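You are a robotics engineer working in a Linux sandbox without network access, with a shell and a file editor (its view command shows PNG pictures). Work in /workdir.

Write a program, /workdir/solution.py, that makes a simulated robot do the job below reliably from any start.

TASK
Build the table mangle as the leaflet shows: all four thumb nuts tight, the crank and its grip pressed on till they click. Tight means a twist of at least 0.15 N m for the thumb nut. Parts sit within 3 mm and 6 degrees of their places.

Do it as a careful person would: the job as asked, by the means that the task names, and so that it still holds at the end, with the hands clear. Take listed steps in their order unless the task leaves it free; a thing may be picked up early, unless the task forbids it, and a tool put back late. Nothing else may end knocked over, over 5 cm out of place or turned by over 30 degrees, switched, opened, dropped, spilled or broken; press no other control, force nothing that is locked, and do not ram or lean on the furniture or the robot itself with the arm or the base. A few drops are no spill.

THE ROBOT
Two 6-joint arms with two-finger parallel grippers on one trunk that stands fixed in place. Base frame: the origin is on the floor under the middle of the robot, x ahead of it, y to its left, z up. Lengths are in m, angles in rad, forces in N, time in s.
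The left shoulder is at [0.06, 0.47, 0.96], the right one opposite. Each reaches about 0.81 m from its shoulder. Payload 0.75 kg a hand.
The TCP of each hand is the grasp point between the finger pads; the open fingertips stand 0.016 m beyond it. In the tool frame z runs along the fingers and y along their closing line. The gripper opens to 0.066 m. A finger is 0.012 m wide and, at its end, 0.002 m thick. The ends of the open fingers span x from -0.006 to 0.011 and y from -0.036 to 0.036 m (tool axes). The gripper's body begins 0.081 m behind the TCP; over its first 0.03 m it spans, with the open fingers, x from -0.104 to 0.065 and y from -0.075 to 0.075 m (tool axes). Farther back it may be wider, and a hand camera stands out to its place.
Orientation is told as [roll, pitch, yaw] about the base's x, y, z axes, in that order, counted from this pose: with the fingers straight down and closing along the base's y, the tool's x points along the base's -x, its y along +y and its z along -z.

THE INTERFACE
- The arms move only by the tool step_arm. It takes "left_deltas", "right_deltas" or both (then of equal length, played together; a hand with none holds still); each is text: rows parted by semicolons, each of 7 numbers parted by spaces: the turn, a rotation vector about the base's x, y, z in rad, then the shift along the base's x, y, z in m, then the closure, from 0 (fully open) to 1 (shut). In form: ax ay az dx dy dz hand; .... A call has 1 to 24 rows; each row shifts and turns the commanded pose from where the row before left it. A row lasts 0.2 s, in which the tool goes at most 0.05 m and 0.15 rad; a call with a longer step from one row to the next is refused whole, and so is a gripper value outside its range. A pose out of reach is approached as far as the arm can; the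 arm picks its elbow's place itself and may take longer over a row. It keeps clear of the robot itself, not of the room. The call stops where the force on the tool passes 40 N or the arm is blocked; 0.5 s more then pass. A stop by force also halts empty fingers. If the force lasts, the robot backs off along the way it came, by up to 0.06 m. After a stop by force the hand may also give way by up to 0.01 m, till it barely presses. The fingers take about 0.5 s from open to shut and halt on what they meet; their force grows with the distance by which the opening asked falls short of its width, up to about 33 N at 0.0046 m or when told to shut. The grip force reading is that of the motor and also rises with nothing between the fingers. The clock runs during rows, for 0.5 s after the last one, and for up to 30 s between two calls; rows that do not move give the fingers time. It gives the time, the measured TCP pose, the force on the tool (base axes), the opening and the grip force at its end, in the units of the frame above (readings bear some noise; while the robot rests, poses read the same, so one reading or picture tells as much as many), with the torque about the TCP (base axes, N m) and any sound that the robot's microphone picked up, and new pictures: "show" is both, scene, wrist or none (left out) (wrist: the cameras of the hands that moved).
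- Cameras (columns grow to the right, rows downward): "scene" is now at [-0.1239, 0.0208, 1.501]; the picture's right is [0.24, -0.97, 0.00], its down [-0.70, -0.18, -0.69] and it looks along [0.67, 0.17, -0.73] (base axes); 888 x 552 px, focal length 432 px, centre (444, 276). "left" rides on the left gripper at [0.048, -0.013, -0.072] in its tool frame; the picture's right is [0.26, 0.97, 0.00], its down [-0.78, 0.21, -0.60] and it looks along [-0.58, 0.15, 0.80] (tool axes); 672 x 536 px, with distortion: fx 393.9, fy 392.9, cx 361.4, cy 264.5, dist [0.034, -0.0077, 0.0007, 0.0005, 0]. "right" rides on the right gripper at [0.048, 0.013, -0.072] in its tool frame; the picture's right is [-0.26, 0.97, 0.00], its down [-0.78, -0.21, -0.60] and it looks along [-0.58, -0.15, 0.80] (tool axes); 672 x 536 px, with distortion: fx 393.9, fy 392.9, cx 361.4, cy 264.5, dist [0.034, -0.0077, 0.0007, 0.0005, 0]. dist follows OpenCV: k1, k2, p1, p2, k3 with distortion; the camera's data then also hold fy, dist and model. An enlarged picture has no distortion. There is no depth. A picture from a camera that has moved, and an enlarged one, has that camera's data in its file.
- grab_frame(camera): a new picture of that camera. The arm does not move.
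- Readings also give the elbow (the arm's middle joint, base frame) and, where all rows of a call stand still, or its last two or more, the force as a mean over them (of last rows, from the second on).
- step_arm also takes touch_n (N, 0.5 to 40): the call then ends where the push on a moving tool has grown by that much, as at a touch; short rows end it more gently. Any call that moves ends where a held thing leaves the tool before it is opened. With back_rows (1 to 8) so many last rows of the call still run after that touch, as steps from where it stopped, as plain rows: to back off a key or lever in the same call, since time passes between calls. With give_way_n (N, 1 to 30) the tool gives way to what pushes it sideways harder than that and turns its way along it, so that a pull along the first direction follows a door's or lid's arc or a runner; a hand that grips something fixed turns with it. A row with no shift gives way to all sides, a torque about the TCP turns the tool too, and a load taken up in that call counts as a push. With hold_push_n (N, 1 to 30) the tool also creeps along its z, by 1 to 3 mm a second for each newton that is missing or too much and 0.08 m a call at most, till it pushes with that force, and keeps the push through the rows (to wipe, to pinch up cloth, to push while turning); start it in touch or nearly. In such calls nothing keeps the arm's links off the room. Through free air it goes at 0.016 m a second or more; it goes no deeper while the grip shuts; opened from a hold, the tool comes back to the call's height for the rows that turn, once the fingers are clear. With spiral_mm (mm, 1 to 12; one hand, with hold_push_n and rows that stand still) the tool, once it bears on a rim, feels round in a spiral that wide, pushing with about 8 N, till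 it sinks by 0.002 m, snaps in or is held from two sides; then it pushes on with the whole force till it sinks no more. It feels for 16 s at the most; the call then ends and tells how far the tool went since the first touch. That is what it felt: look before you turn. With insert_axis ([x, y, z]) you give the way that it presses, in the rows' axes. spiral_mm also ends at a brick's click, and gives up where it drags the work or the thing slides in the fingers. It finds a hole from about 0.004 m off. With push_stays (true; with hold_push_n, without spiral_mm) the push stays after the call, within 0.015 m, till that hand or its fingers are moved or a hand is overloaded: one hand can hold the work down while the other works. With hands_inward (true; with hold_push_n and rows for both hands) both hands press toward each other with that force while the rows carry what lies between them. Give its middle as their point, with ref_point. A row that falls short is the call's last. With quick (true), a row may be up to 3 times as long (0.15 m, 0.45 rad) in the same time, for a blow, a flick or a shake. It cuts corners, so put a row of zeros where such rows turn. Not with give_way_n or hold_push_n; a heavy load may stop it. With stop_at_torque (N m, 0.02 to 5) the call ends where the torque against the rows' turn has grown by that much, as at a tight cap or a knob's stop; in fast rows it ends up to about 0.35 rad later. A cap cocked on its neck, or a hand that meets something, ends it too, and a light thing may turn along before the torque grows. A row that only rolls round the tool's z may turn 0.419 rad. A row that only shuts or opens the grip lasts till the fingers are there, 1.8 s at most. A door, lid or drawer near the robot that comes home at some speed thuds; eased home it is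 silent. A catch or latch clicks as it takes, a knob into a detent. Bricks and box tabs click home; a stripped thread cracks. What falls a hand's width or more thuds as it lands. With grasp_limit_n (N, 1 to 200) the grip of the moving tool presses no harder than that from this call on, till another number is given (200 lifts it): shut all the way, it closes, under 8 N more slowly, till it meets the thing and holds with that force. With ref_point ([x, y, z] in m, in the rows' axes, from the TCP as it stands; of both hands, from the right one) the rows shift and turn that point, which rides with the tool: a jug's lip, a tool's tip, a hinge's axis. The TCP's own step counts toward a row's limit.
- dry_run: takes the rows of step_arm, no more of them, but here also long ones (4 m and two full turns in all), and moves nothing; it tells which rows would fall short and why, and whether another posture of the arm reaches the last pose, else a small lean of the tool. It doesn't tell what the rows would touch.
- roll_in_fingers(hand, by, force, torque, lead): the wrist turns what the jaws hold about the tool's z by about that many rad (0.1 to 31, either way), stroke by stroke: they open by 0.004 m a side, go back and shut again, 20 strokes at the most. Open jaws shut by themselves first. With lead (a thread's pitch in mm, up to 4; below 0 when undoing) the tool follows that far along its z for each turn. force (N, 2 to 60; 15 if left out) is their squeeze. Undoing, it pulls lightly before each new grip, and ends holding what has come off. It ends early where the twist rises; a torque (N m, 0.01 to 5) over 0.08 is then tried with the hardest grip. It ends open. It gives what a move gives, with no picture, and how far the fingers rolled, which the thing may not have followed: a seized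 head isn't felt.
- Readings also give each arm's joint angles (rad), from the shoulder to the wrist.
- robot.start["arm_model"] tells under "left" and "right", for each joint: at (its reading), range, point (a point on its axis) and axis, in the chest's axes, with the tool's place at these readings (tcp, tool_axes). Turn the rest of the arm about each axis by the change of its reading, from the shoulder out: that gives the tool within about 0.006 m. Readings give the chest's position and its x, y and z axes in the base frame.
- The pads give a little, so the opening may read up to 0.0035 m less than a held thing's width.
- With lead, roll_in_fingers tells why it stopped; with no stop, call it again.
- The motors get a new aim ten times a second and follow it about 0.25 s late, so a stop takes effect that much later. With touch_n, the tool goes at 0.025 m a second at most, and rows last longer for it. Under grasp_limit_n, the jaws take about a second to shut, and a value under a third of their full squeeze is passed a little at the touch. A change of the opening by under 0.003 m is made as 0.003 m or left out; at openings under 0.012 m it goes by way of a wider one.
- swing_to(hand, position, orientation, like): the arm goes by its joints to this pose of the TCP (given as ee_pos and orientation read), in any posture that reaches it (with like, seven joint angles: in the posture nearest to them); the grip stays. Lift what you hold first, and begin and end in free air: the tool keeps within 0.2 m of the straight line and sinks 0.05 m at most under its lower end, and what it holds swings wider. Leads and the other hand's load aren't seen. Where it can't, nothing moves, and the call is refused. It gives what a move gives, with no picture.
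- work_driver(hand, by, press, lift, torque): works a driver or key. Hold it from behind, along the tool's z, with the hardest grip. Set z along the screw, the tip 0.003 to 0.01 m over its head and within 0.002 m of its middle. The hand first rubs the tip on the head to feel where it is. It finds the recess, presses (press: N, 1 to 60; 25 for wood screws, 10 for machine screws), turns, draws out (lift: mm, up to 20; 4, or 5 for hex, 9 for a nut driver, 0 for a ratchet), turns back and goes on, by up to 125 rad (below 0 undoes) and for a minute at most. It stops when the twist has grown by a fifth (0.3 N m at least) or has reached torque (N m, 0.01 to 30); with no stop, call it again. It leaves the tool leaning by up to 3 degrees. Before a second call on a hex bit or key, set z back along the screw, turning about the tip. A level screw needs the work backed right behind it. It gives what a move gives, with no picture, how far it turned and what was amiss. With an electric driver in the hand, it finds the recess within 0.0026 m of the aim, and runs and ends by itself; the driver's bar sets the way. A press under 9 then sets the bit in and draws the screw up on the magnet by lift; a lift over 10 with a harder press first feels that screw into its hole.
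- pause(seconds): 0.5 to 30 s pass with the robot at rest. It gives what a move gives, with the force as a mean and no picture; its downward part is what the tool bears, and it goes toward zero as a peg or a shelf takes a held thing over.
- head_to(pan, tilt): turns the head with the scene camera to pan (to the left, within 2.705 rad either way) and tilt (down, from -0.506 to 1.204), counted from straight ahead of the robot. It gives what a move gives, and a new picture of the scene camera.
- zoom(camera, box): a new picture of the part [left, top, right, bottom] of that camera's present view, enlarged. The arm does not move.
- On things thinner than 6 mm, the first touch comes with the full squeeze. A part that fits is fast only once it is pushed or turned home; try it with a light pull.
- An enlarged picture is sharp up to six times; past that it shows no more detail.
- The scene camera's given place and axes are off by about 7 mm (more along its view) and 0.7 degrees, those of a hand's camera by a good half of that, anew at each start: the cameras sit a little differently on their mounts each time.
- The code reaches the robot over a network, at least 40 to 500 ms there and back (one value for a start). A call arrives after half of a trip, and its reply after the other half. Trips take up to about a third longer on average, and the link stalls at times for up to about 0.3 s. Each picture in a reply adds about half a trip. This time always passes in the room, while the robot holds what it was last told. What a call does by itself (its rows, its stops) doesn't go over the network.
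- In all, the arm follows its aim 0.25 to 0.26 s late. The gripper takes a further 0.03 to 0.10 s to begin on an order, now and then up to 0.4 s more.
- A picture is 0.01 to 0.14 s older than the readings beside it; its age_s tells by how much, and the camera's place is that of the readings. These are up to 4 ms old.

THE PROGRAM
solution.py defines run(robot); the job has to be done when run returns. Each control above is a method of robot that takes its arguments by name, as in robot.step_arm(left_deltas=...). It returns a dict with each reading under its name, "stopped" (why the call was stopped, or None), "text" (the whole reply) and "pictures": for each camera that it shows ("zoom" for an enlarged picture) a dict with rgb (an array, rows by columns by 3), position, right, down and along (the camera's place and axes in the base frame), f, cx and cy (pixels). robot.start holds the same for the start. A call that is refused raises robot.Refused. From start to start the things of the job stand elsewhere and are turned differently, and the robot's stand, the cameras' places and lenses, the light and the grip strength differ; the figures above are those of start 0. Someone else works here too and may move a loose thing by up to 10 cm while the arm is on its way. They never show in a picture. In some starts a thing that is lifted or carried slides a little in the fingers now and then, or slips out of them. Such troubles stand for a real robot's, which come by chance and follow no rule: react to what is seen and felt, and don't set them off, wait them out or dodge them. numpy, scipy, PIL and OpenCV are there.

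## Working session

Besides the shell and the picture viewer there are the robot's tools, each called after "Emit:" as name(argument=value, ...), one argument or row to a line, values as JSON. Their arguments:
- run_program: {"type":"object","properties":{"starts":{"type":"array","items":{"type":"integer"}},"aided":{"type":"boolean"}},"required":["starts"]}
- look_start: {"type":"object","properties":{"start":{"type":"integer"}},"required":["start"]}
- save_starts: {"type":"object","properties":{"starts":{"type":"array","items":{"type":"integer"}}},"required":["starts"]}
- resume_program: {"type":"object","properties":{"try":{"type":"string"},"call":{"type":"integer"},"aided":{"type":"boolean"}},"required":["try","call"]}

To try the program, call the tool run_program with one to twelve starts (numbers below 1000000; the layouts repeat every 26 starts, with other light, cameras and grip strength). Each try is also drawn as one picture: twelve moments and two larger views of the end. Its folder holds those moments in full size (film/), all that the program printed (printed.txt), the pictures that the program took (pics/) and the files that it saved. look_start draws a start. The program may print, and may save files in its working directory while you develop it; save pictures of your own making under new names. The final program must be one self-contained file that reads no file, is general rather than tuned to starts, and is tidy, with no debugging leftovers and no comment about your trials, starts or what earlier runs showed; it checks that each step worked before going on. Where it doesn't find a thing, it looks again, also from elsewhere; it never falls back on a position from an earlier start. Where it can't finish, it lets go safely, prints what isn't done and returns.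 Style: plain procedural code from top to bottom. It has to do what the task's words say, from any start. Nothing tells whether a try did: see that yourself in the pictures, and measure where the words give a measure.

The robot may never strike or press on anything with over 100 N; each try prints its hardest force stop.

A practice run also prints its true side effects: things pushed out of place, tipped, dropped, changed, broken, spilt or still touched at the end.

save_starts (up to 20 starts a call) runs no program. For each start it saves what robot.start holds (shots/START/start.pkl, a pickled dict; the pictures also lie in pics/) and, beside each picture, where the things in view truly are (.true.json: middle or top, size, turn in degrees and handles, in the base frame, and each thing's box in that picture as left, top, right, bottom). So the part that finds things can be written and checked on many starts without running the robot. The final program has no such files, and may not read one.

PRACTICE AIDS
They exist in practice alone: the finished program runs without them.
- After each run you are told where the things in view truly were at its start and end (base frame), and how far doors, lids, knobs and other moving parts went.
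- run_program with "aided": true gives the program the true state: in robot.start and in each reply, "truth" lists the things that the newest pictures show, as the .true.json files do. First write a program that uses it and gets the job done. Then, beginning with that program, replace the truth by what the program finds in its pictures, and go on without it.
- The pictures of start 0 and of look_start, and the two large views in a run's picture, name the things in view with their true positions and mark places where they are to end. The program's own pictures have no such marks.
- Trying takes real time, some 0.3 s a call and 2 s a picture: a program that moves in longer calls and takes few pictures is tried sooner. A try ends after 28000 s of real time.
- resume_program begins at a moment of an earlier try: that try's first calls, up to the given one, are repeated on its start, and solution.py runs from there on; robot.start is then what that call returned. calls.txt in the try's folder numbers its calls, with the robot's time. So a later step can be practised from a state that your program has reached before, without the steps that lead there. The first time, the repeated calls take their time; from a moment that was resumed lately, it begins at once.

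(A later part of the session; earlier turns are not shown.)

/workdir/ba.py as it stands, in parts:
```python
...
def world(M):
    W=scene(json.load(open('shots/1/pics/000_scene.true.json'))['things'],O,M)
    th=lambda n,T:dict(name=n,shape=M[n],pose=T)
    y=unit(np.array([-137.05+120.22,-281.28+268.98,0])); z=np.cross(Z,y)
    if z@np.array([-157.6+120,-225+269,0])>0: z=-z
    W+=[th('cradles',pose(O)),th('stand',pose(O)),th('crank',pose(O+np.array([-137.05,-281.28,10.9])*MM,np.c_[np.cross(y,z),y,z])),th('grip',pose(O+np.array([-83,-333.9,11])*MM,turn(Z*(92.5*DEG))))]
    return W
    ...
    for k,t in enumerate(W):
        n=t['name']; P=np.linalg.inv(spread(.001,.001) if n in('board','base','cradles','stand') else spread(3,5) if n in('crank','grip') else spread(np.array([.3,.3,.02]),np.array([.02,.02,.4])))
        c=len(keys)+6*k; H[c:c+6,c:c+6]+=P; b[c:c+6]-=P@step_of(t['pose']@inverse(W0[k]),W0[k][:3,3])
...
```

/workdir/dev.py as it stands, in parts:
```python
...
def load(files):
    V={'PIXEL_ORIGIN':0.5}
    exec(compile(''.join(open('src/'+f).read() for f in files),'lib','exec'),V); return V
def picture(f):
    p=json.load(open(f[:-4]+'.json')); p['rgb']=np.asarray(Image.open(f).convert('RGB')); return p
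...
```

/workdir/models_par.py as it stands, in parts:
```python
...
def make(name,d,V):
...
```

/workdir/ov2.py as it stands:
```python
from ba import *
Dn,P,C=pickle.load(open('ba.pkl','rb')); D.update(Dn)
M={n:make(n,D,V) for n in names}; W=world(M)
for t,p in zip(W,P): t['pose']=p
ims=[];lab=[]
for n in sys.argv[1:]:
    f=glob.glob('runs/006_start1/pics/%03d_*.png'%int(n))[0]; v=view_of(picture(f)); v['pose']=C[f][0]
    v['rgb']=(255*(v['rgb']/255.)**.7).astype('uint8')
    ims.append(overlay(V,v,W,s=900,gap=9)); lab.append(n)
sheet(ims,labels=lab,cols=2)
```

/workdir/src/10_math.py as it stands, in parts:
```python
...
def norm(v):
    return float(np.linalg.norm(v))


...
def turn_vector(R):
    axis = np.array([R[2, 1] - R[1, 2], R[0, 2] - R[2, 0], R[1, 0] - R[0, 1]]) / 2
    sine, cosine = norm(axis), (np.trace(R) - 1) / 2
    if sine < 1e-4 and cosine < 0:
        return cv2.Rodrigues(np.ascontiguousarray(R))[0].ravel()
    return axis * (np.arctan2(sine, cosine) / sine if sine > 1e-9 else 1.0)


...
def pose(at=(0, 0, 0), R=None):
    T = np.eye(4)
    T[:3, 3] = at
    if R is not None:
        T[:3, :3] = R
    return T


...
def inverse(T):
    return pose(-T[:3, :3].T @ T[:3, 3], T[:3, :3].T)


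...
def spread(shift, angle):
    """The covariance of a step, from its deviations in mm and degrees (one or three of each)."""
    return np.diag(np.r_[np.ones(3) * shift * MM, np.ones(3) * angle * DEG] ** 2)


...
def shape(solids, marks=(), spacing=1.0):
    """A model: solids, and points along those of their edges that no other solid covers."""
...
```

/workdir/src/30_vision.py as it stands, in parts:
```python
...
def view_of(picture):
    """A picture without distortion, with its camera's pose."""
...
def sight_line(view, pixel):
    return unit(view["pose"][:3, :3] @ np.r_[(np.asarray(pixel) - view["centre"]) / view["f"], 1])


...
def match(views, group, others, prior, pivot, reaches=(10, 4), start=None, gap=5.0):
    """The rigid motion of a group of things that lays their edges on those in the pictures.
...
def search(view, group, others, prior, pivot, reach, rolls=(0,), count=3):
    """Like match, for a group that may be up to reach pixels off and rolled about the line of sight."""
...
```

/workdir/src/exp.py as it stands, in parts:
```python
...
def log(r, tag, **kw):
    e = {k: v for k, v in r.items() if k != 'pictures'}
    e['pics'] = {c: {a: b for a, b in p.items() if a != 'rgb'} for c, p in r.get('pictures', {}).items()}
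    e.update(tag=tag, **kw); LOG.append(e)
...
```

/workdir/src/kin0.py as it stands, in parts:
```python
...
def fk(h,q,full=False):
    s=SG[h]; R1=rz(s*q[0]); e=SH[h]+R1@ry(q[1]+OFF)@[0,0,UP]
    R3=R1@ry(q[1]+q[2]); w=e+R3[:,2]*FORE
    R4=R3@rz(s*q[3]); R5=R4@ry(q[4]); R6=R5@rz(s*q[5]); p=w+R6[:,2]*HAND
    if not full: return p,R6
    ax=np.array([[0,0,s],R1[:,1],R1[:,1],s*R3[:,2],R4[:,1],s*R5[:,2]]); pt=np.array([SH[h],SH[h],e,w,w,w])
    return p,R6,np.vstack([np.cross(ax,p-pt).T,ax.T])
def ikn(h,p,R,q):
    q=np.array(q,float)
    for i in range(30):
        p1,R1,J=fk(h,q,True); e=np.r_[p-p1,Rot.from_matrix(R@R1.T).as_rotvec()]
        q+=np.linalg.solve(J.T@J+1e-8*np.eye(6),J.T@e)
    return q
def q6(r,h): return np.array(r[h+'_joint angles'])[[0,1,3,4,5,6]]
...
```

View /workdir/pics/m.png

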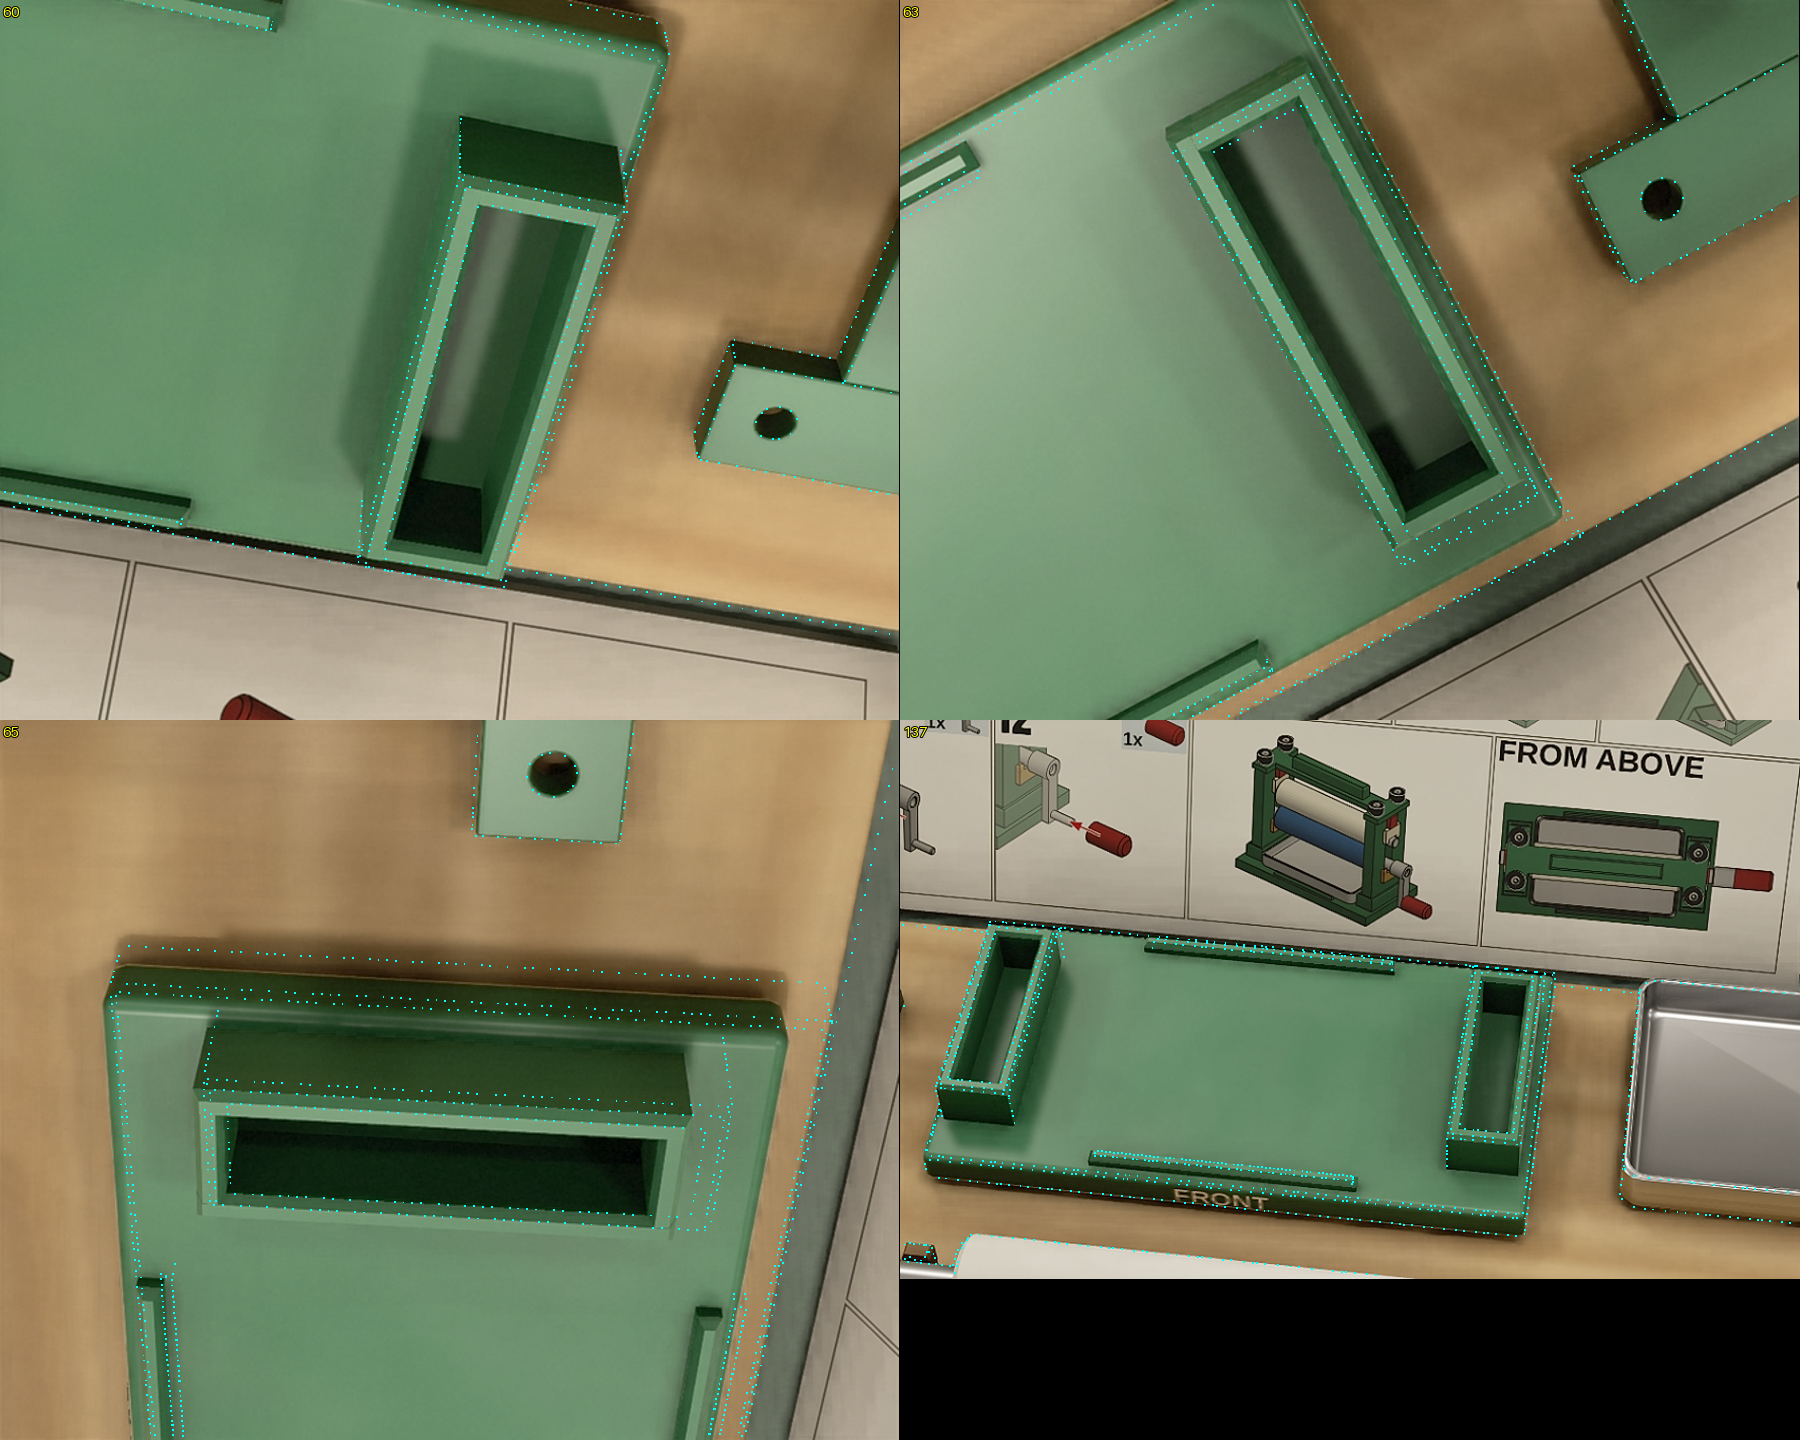

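```bash
cd /workdir; sed -i "s/spread(.001,.001) if n in('board','base','cradles','stand') else/spread(.001,.001) if n in('board','cradles','stand') else spread(np.array([9,9,.01]),np.array([.01,.01,2])) if n=='base' else/" ba.py
cat > t2.py <<'E'
from ba import *
Dn,P,C=pickle.load(open('ba.pkl','rb')); D.update(Dn)
D.update(pb=1.5,sb=1.2,sox=42,soy=14,six=36.6,siy=8.6,sc=1.2,sz=30,sy=95.5,pl=113,pw=60,ph=10,pc=2,rx=53,rw=2,rl=48,rz=15,rb=1)
M={n:make(n,D,V) for n in names}; W=world(M)
P[1]=pose(O+[-.003,0,0])
for t,p in zip(W,P): t['pose']=p
for f in C:
    if int(f.split('/')[-1][:3]) in (63,65,60,68):
        v=view_of(picture(f)); v['pose']=C[f][0]; eye,ax=v['pose'][:3,3],v['pose'][:3,2]; piv=eye+ax*(0.76-eye[2])/ax[2]
        r=search(v,W,[],spread(6,2),piv,30,rolls=(-2,0,2)); r=match([v],W,[],spread(10,3),piv,(20,10,5),r['motion']); print(r['score'])
        C[f]=(inverse(r['motion'])@v['pose'],r['score'])
pickle.dump((D,P,C),open('ba.pkl','wb'))
E
python3 t2.py; python3 ba.py 1 >/dev/null;  python3 ba.py 1 | sed -n '9,13p;26p' | cut -c1-260;  python3 ov2.py 60 63 65 137
```

```text
0.508326496789804
0.5403378606559908
0.3637854686164675
0.4900640023872849
8 0.6911267622903879
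board bx0=-235.80 bx1=64.56 by=369.66
base pb=0.05 pc=0.98 ph=11.38 pl=112.75 pw=59.06 rb=0.05 rl=49.71 rw=1.30 rx=52.52 rz=13.82 sb=1.27 sc=1.02? six=36.49? siy=8.53? sox=41.32 soy=13.48 sy=95.56 sz=31.31
holder hb=0.05 hix=37.00 hiy=9.00 hx=42.99 hy=15.03 hz=14.10
frame fc=1.19 fch=1.84 fco=1.16 fcy=1.19 fh=143.14 fs=8.58 fsb=35.90 ft=8.02 fw=36.04 stb=0.92 str=2.95 stx=24.03 stz=158.09
board [ 0.  0. -0.] [ 0. -0. -0.]; base [-3.66  0.51  0.  ] [ 0.   -0.   -0.01]; holder [-0.09 -0.1  -0.01] [ 0. -0. -0.]; holder [-0.09  0.    0.01] [-0.   -0.   -0.04]; drip pan [ 0.07  0.09 -0.  ] [-0.01  0.    0.04]; frame [-0.12 -0.09 -0.  ] [ 0.    0.   
```

View /workdir/pics/m.png

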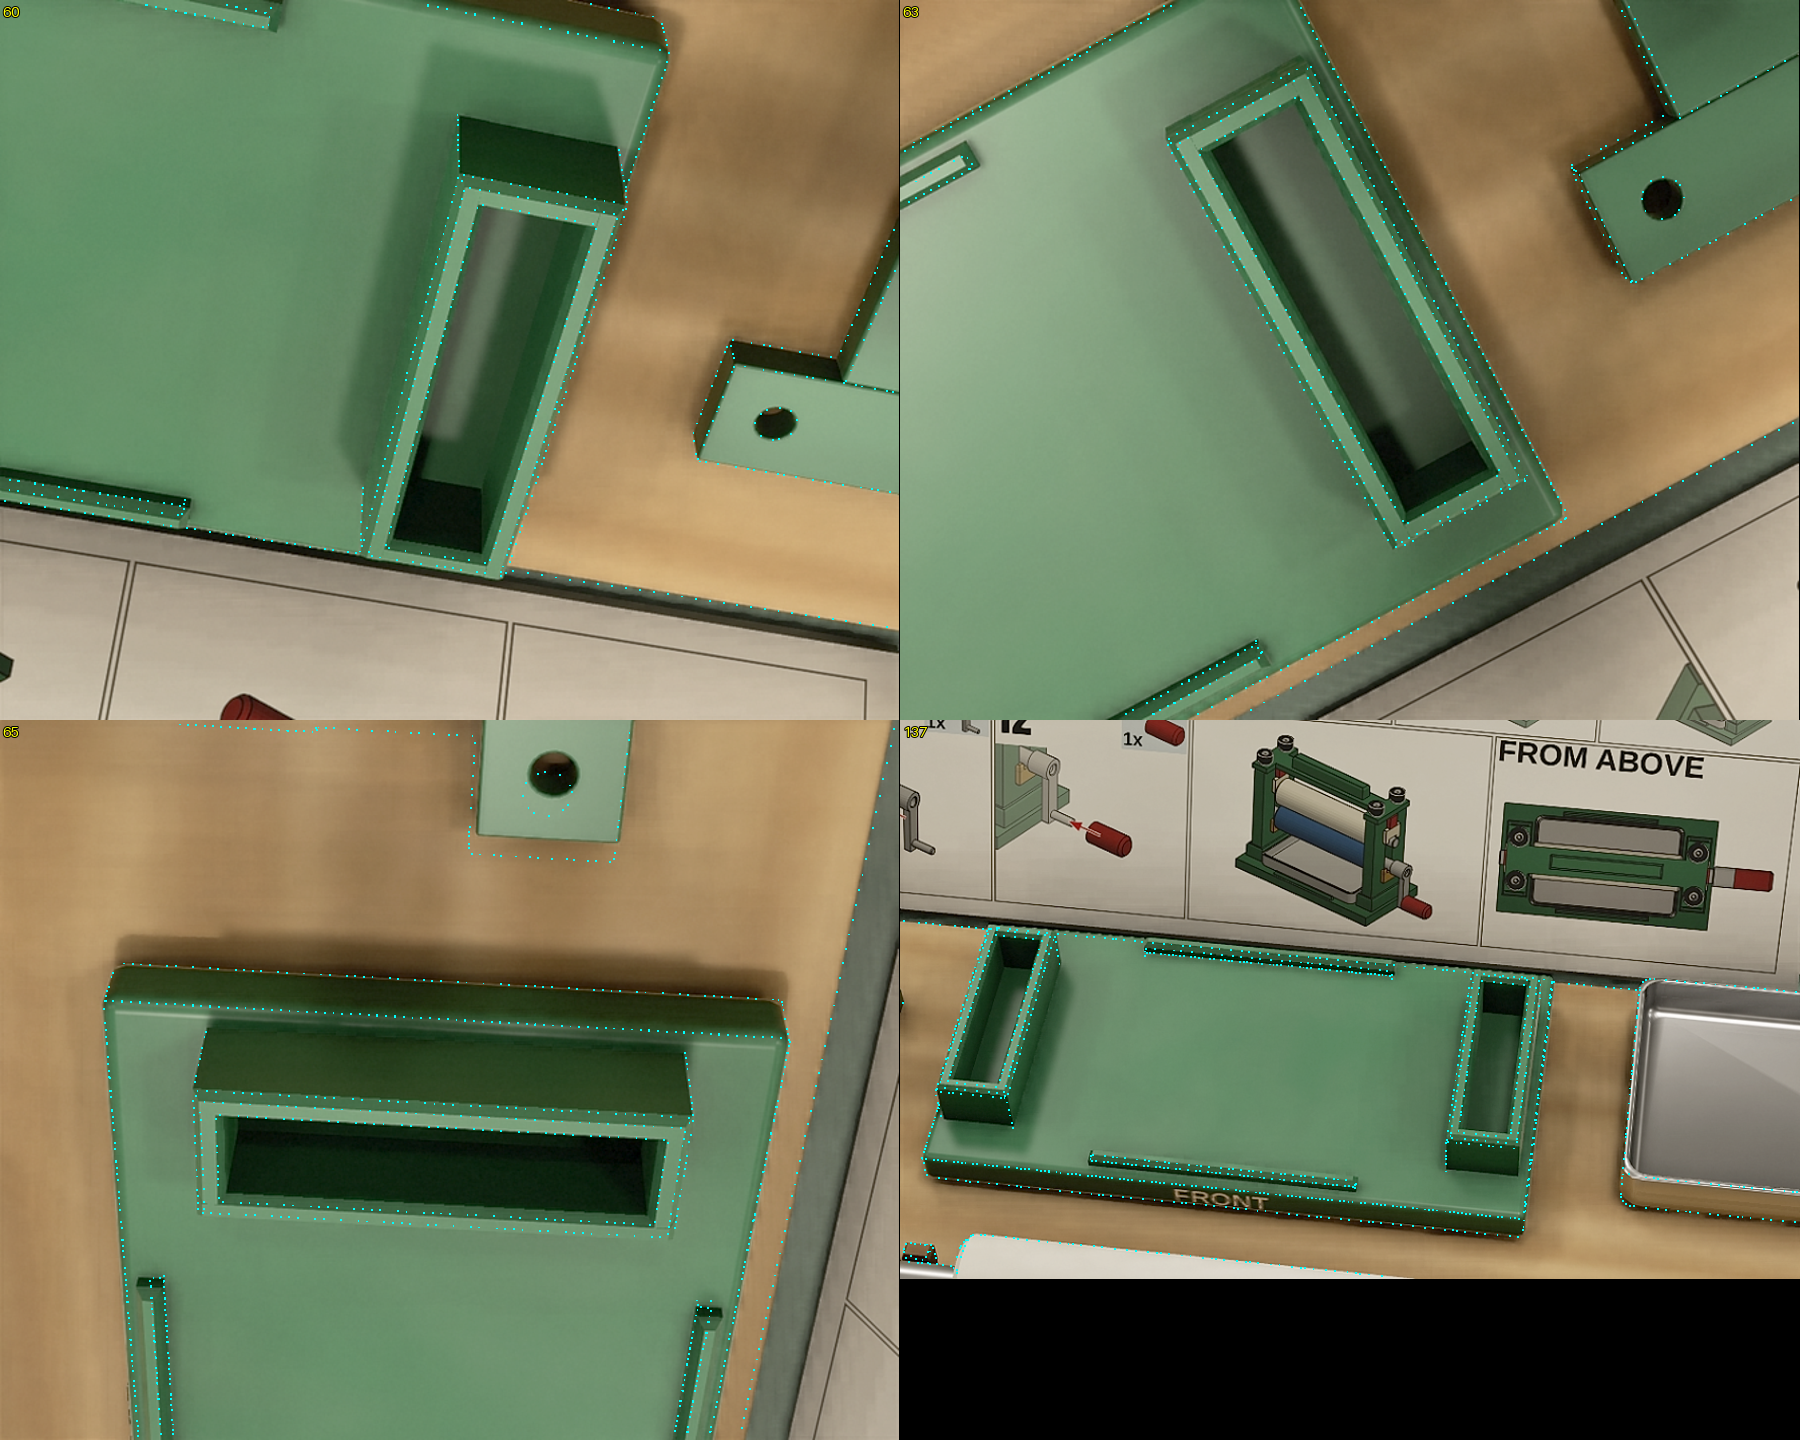

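```bash
cd /workdir; cat > t3.py <<'E'
from ba import *
Dn,P,C=pickle.load(open('ba.pkl','rb')); D.update(Dn)
M={n:make(n,D,V) for n in names}; W=world(M)
for t,p in zip(W,P): t['pose']=p
G=[t for t in W if t['name']!='base']; vs={}
for n in (60,63,65,137):
    f=glob.glob('runs/006_start1/pics/%03d_*.png'%n)[0]; v=view_of(picture(f)); v['pose']=C[f][0]; eye,ax=v['pose'][:3,3],v['pose'][:3,2]; piv=eye+ax*(0.76-eye[2])/ax[2]
    r=search(v,G,[W[1]],spread(6,2),piv,30,rolls=(-2,0,2)); r=match([v],G,[W[1]],spread(6,2),piv,(8,5),r['motion']); v['pose']=inverse(r['motion'])@v['pose']; vs[n]=v
    print(n,r['score'],r['count'],1000*(v['pose'][:3,3]-v['told'][:3,3]),turn_vector(v['pose'][:3,:3]@v['told'][:3,:3].T)/DEG)
off={60:(0,0),63:(900,0),65:(0,720),137:(900,720)}
def tri(*obs):
    A=np.zeros((3,3));b=np.zeros(3);L=[]
    for n,u,v in obs:
        w=vs[n]; d=sight_line(w,(np.array([u,v])-off[n])*w['rgb'].shape[1]/900); P=np.eye(3)-np.outer(d,d); A+=P; b+=P@w['pose'][:3,3]; L.append((P,w['pose'][:3,3]))
    p=np.linalg.solve(A,b); return (p-O)*1000, [round(1000*norm(P@(p-e)),1) for P,e in L]
print(tri((60,596,226),(63,1299,96),(65,216,1116),(137,952,1078)))
print(tri((60,479,205),(63,1199,148),(65,217,1203),(137,1000,1083)))
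print(tri((60,488,566),(63,1496,471),(65,667,1140),(137,996,932)))
print(tri((60,385,551),(63,1407,522),(65,654,1225),(137,1041,935)))
print('plate',tri((60,660,52),(65,114,1010),(137,929,1152)), 'foot',tri((60,655,18),(65,120,965),(137,927,1173)))
print('rib',tri((60,272,26),(63,963,160),(65,151,1300),(137,1093,1153)))
E
python3 t3.py
```

```text
60 0.8022199556452677 213 [-3.65  3.04 -0.81] [-0.15 -1.86 -2.17]
63 0.7102793698632144 226 [ 0.75 -0.38 -2.98] [ 0.15 -1.68 -1.79]
65 0.7737258175694414 135 [ 2.06  2.92 -4.12] [-0.53 -2.81 -2.4 ]
137 0.7878296409938856 338 [-3.04  2.15 -6.54] [-0.39 -0.68 -0.4 ]
(array([-42.44, 104.01,  35.22]), [0.5, 0.2, 0.5, 0.8])
(array([-42.76,  85.35,  35.68]), [0.1, 0.2, 0.5, 0.4])
(array([ 31.91, 104.05,  35.96]), [0.5, 0.2, 0.1, 0.4])
(array([31.97, 85.73, 36.53]), [0.5, 0.3, 0.1, 0.5])
plate (array([-62.93, 110.32,  14.63]), [1.2, 0.3, 0.9]) foot (array([-63.57, 111.64,   2.74]), [1.1, 0.2, 1.0])
rib (array([-58.59,  48.36,  20.8 ]), [0.5, 0.3, 0.4, 0.6])
```

```bash
cd /workdir; sed -i 's/pb=1.5,sb=1.2,sox=42,soy=14,six=36.6,siy=8.6,sc=1.2,sz=30,sy=95.5,pl=113,pw=60,ph=10,pc=2,rx=53,rw=2,rl=48,rz=15,rb=1/pb=2,sb=1.2,sox=41.5,soy=13.5,six=36.4,siy=8.4,sc=1.,sz=36,sy=95.2,pl=112.5,pw=60,ph=16,pc=2,rx=53,rw=2,rl=49.5,rz=21,rb=1/; s/\[-.003,0,0\]/[-.005,0,0]/' t2.py;  python3 t2.py; python3 ba.py 1 >/dev/null;  python3 ba.py 1 | sed -n '9,27p' | cut -c1-200;  python3 ov2.py 60 63 65 137
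```

```text
0.610710222066991
0.5861571917952402
0.4831805431724932
0.5094228101907963
8 0.7016587742457433
board bx0=-235.79 bx1=64.35 by=369.62
base pb=1.47 pc=1.64 ph=16.34 pl=112.22 pw=59.64 rb=0.05 rl=49.72 rw=1.05 rx=53.65 rz=21.22 sb=1.29 sc=1.13? six=36.54? siy=8.39? sox=41.68 soy=13.47 sy=94.73 sz=36.00
holder hb=0.05 hix=36.99 hiy=8.98 hx=42.98 hy=15.02 hz=14.11
frame fc=1.19 fch=1.84 fco=1.16 fcy=1.19 fh=143.15 fs=8.58 fsb=35.93 ft=8.02 fw=36.02 stb=0.92 str=2.95 stx=24.01 stz=158.10
lower bearing lc=1.23 lg=8.59 lh=15.83 lhx=8.58 lw=8.05 lx=16.01 ly=13.64 lz=22.60
upper bearing ug=8.53 uh=6.73 uhx=8.57 upb=0.91 upr=2.97 upz=31.73 uw=8.09 ux=16.03 uy=13.69 uz=22.74
rubber buffer kr=3.85 kx=7.90 ky=13.87 kz=17.51
top bar stx=24.01 tbw=14.68 tbz=7.58 thr=3.95 thy=95.17 tp0=83.32 tp1=107.03 trb=0.05 trl=59.79 trw=6.05 trz=26.01 tw=35.81 tz=7.67
top roller jb=0.05 jl=113.02 jr=8.03 rbv=2.01 rl2=79.97 rr=19.96 sbv=0.05 sl=132.80 sr=3.75
drive roller jb=0.05 jl=113.02 jr=8.03 rbv=2.01 rl2=79.97 rr=19.96 sbv=0.05 sl=132.80 sr=3.75
thumb nut ncr=8.11 ncz=3.70 nhr=3.96 nr=10.86 nz=14.80
grip gb=3.10 gbl=2.94 ghr=5.09 gl=40.01 gr=10.95
crank ca0=14.48 ca1=21.58 cab=0.83 cal=57.90 caw=6.49 chh=6.07 chl=22.06 chr=11.00 cpe=45.93 cpl=51.17 cpr=2.90
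drip pan qc=4.10 qf=1.36 qx=48.91 qy=77.87 qz=19.50
cradles crw=4.84 crx0=9.23 crx1=15.67 cry=99.91 crz=26.37
stand blw=7.80 blx0=-23.85 blx1=-14.22 blz=13.44 pgr=4.59 pgx=29.80 pgy=-347.04 pgz=9.39
board [-0.  0. -0.] [-0. -0. -0.]; base [-5.55  0.03 -0.  ] [-0.   -0.   -0.02]; holder [-0.28 -0.1  -0.  ] [-0.   -0.   -0.03]; holder [-0.25 -0.03  0.  ] [-0.   -0.   -0.06]; drip pan [-0.18  0.01 -
```

View /workdir/pics/m.png

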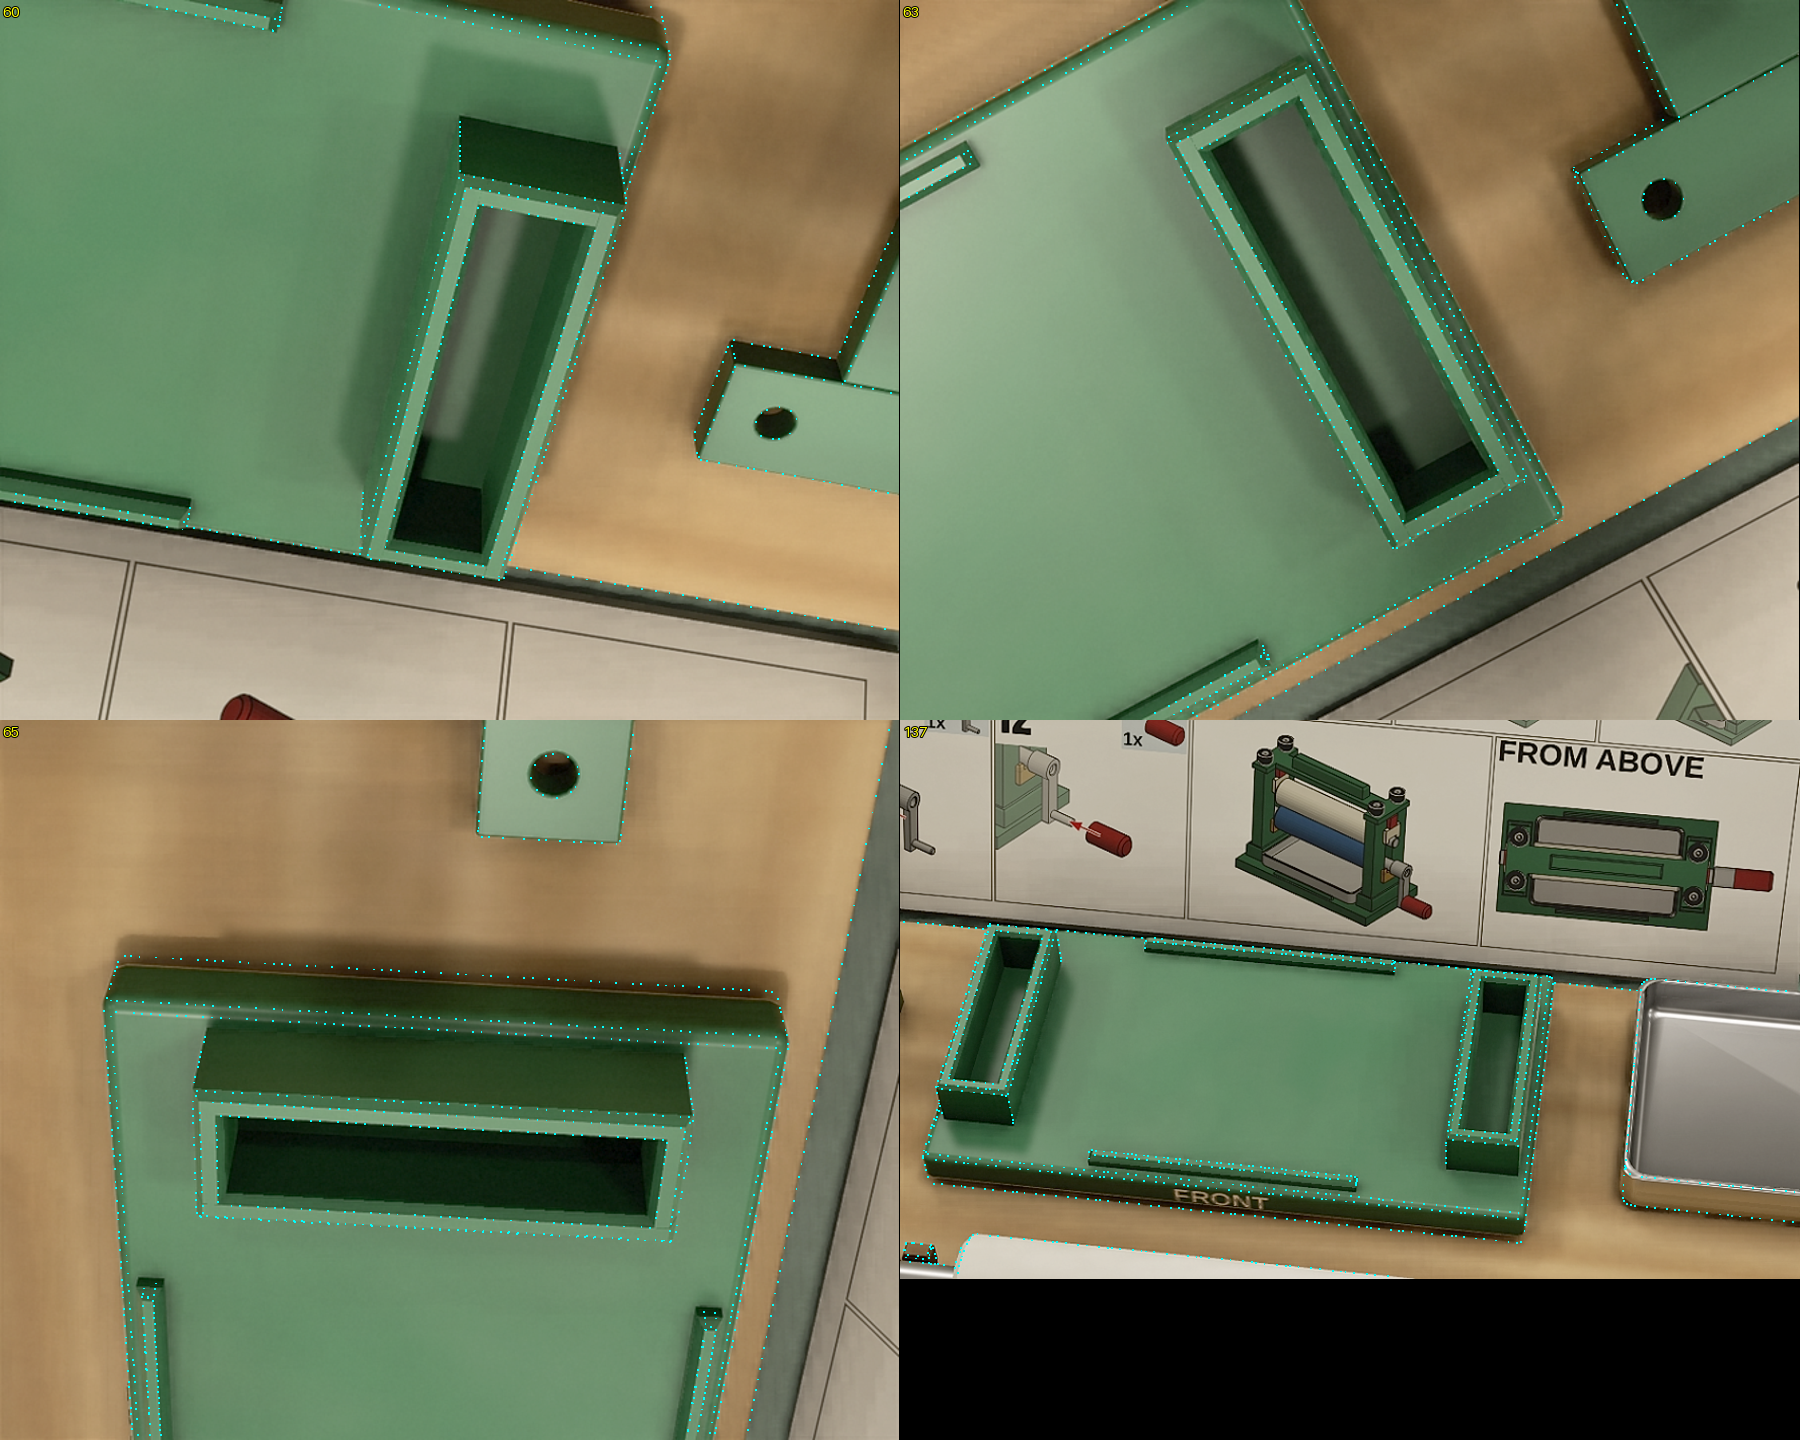

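```bash
cd /workdir
cat > an2.py <<'E'
from dev import *
sys.path.insert(0,'src'); from kin0 import *
rows=[]
for f in ['runs/005_start1/log.pkl','runs/006_start1/log.pkl']+sorted(glob.glob('runs/00[78]*/log.pkl')):
    for e in pickle.load(open(f,'rb')):
        if 'cmd_p' not in e: continue
        h=e['hand']; q=q6(e,h); qc=ikn(h,e['cmd_p'],e['cmd_R'],q); p,R,J=fk(h,q,True)
        tau=J.T@np.r_[e[h+'_contact_force'],e[h+'_wrist_torque']]
        rows.append((f,h,q,qc-q,tau,J[2],e['tag']))
print(len(rows))
for sel in ('005','006','00[78]'):
  import re
  for h in ('left','right'):
    R=[r for r in rows if re.search(sel,r[0]) and r[1]==h]
    if len(R)<10: continue
    print(sel,h,len(R))
    for j in range(6):
        A=np.array([[r[4][j],r[5][j],1] for r in R]); y=np.array([r[3][j] for r in R])*1000
        x=np.linalg.lstsq(A,y,rcond=None)[0]; print(j,x,'res %.2f'%np.std(y-A@x),'e range',np.percentile(y,[3,25,50,75,97]),'tau',np.percentile(A[:,0],[3,25,75,97]))
E
python3 an2.py; python3 - <<'E'
import pickle
L=pickle.load(open('/workdir/runs/005_start1/log.pkl','rb'))
print([e['tag'] for e in L]); print(L[5]['text'])
E
```

```text
475
005 left 284
0 [-2.67  0.    4.49] res 4.44 e range [-1.61  2.19  4.14  5.92 16.15] tau [-0.65 -0.23  0.25  0.63]
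1 [  0.99 -80.98 -31.42] res 14.46 e range [-19.38 -10.88   6.49  16.03  24.15] tau [-2.02 -0.77  1.54  3.18]
2 [ -2.   -47.46 -20.97] res 5.51 e range [-22.86 -15.21  -6.89   0.27   8.88] tau [-5.45 -4.24  4.51  5.72]
3 [-4.71 90.53 -8.66] res 6.11 e range [-23.81  -9.    -9.    -7.     4.31] tau [-0.29 -0.09  0.1   0.25]
4 [ 1.95 72.33 -2.75] res 5.46 e range [-16.06  -8.07  -2.96   1.32   9.18] tau [-3.43 -2.29  2.11  3.15]
5 [-26.44   0.     5.65] res 6.72 e range [-4.57  1.69  4.14  8.82 20.83] tau [-0.07 -0.03  0.03  0.07]
006 left 26
0 [1.5  0.   8.45] res 8.70 e range [-6.16  2.27  7.99 15.33 21.02] tau [-0.55 -0.28  0.18  0.57]
1 [23.51 95.89 18.62] res 14.03 e range [-41.81  -9.36   4.11  13.26  26.85] tau [-0.49 -0.22  0.93  1.63]
2 [-2.39 84.46 37.7 ] res 13.64 e range [-14.49   0.89  12.55  24.42  44.63] tau [-5.29 -4.21  4.76  5.74]
3 [ -39.11 -269.76   -6.  ] res 10.32 e range [-24.09 -17.36 -14.     3.82  17.46] tau [-0.26 -0.09  0.26  0.64]
4 [  1.77  69.73 -29.94] res 18.67 e range [-68.21 -33.44 -24.01 -12.66  -3.22] tau [-3.44 -2.19  2.72  4.15]
5 [-47.01   0.    10.08] res 12.51 e range [-8.19 -0.06  7.93 19.15 32.47] tau [-0.07 -0.03  0.04  0.09]
006 right 21
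0 [-0.61  0.    2.27] res 5.27 e range [-4.48 -2.98  2.41  8.01 11.01] tau [-0.41 -0.19  0.38  0.61]
1 [  6.8  -42.88 -27.06] res 20.64 e range [-45.21 -26.42  -3.23  13.08  17.1 ] tau [-0.81 -0.01  0.98  2.59]
2 [-2.89 28.55 10.  ] res 11.60 e range [-21.89 -16.61   1.9   13.23  29.34] tau [-5.17 -4.12  4.65  6.29]
3 [ -33.26 -651.68   -0.96] res 9.37 e range [-19.8 -12.  -10.    5.   17.2] tau [-0.19 -0.09  0.24  0.37]
4 [  2.77  82.69 -10.31] res 13.58 e range [-38.52 -18.37  -2.95   5.12   8.43] tau [-3.47 -2.76  2.56  4.28]
5 [-31.41   0.    -1.08] res 7.84 e range [-17.45  -4.44  -1.8    2.81  11.68] tau [-0.04 -0.03  0.04  0.07]
00[78] left 72
0 [-11.42   0.    11.1 ] res 3.37 e range [ 2.44  6.9   9.16 13.94 21.38] tau [-0.52 -0.25  0.32  0.56]
1 [  9.46  -9.   -16.2 ] res 14.69 e range [-33.17 -28.17  -9.47   7.17  12.87] tau [-1.22 -0.08  0.98  1.89]
2 [  -2.33 -115.91  -12.69] res 9.23 e range [-11.28   8.04  19.87  28.12  43.5 ] tau [-4.72 -4.22  4.68  5.22]
3 [-13.25 232.61 -16.74] res 3.51 e range [-23.   -18.37 -14.6  -11.84  -4.65] tau [-0.32 -0.13  0.16  0.36]
4 [  0.78  65.05 -16.22] res 8.10 e range [-30.6  -20.74 -13.44  -6.68   2.13] tau [-3.37 -2.94  2.27  3.63]
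5 [-41.91   0.     4.51] res 7.07 e range [-8.99 -0.99  4.82  8.87 16.62] tau [-0.05 -0.02  0.04  0.07]
00[78] right 72
0 [-9.38  0.    7.27] res 4.56 e range [-3.84  2.25  6.65  9.21 16.52] tau [-0.26 -0.05  0.25  0.54]
1 [  9.19 -40.29 -25.94] res 12.54 e range [-40.61 -22.61  -2.97   9.42  14.54] tau [-1.78 -0.22  1.36  2.47]
2 [  -2.19 -135.23  -26.17] res 8.48 e range [-15.14  -6.28   8.24  20.48  34.1 ] tau [-6.07 -4.08  4.84  5.9 ]
3 [  -8.01 -321.15   -9.34] res 4.95 e range [-18.9  -15.68 -12.    -7.97  -1.33] tau [-0.38 -0.19  0.19  0.3 ]
4 [  1.33 109.13 -12.07] res 7.43 e range [-28.55 -14.03  -7.03  -0.05   8.03] tau [-4.95 -2.73  2.94  4.07]
5 [27.2   0.    5.08] res 5.04 e range [-4.18  2.38  4.58  8.31 16.52] tau [-0.06 -0.01  0.04  0.08]
['start', 'go', 'still', 'still', 'still', 't0', 't0', 't0', 't0', 't0', 't0', 't0', 't0', 't0', 't0', 't0', 't0', 't0', 't0', 't0', 't0', 't0', 't0', 't0', 't0', 't0', 't0', 't0', 't0', 't0', 't0', 't0', 't0', 't0', 't0', 't0', 't0', 't0', 't0', 't0', 't0', 't0', 't0', 't0', 't0', 't0', 't0', 't0', 't0', 't0', 't0', 't0', 't0', 't1', 't1', 't1', 't1', 't1', 't1', 't1', 't1', 't1', 't1', 't1', 't1', 't1', 't1', 't1', 't1', 't1', 't1', 't1', 't1', 't1', 't1', 't1', 't1', 't1', 't1', 't1', 't1', 't1', 't1', 't1', 't1', 't1', 't1', 't1', 't1', 't1', 't1', 't1', 't1', 't1', 't1', 't1', 't1', 't1', 't1', 't1', 't1', 't2', 't2', 't2', 't2', 't2', 't2', 't2', 't2', 't2', 't2', 't2', 't2', 't2', 't2', 't2', 't2', 't2', 't2', 't2', 't2', 't2', 't2', 't2', 't2', 't2', 't2', 't2', 't2', 't2', 't2', 't2', 't2', 't2', 't2', 't2', 't2', 't2', 't2', 't2', 't2', 't2', 't2', 't2', 't2', 't2', 't2', 't2', 't2', 'r0', 'r0', 'r0', 'r0', 'r0', 'r0', 'r0', 'r0', 'r0', 'r0', 'r0', 'r0', 'r0', 'r0', 'r0', 'r0', 'r0', 'r0', 'r0', 'r0', 'r0', 'r0',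 'r0', 'r0', 'r0', 'r0', 'r0', 'r0', 'r0', 'r0', 'r0', 'r0', 'r1', 'r1', 'r1', 'r1', 'r1', 'r1', 'r1', 'r1', 'r1', 'r1', 'r1', 'r1', 'r1', 'r1', 'r1', 'r1', 'r1', 'r1', 'r1', 'r1', 'r1', 'r1', 'r1', 'r1', 'r1', 'r1', 'r1', 'r1', 'r1', 'r1', 'r1', 'r1', 'r2', 'r2', 'r2', 'r2', 'r2', 'r2', 'r2', 'r2', 'r2', 'r2', 'r2', 'r2', 'r2', 'r2', 'r2', 'r2', 'r2', 'r2', 'r2', 'r2', 'r2', 'r2', 'r2', 'r2', 'r2', 'r2', 'r2', 'r2', 'r2', 'r2', 'r2', 'r2', 'rand', 'rand', 'rand', 'rand', 'rand', 'rand', 'rand', 'rand', 'rand', 'rand', 'rand', 'rand', 'rand', 'rand', 'rand', 'rand', 'rand', 'rand', 'rand', 'rand', 'rand', 'rand', 'rand', 'rand', 'rand', 'rand', 'rand', 'rand', 'rand', 'rand', 'rand', 'rand', 'rand', 'rand', 'rand', 'rand', 'rand', 'rand', 'rand', 'rand']
time: 7.8
left_ee_pos: [0.3998, 0.2009, 0.9556]
left_orientation: [-0.007, 0.0, 0.004]
left_contact_force: [-2.4, 0.9, 2.7]
left_wrist_torque: [0.28, 0.15, -0.01]
left_grip_width: 0.066
left_gripper_force: 0.1
left_joint angles: [0.667, 0.288, 0.0, 1.538, 0.007, 1.312, 0.667]
left_elbow: [0.1721, 0.3821, 1.231]
right_ee_pos: [0.4311, -0.3401, 1.0169]
right_orientation: [-0.005, 0.007, 0.002]
right_contact_force: [-2.7, -1.2, -1.6]
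right_wrist_torque: [0.11, -0.09, 0.01]
right_grip_width: 0.066
right_gripper_force: 0.1
right_joint angles: [0.339, 0.126, 0.0, 1.557, -0.002, 1.466, 0.337]
right_elbow: [0.151, -0.438, 1.2501]
left joints allow a turn about the tool's z of: [3.665, -2.269]
chest position: [-0.0002, -0.0, 0.9604]
chest axes: [[1.0, 0.0, 0.0], [0.0, 1.0, 0.0], [0.0, 0.0, 1.0]]
head pan, tilt: [0.124, 0.908]
```

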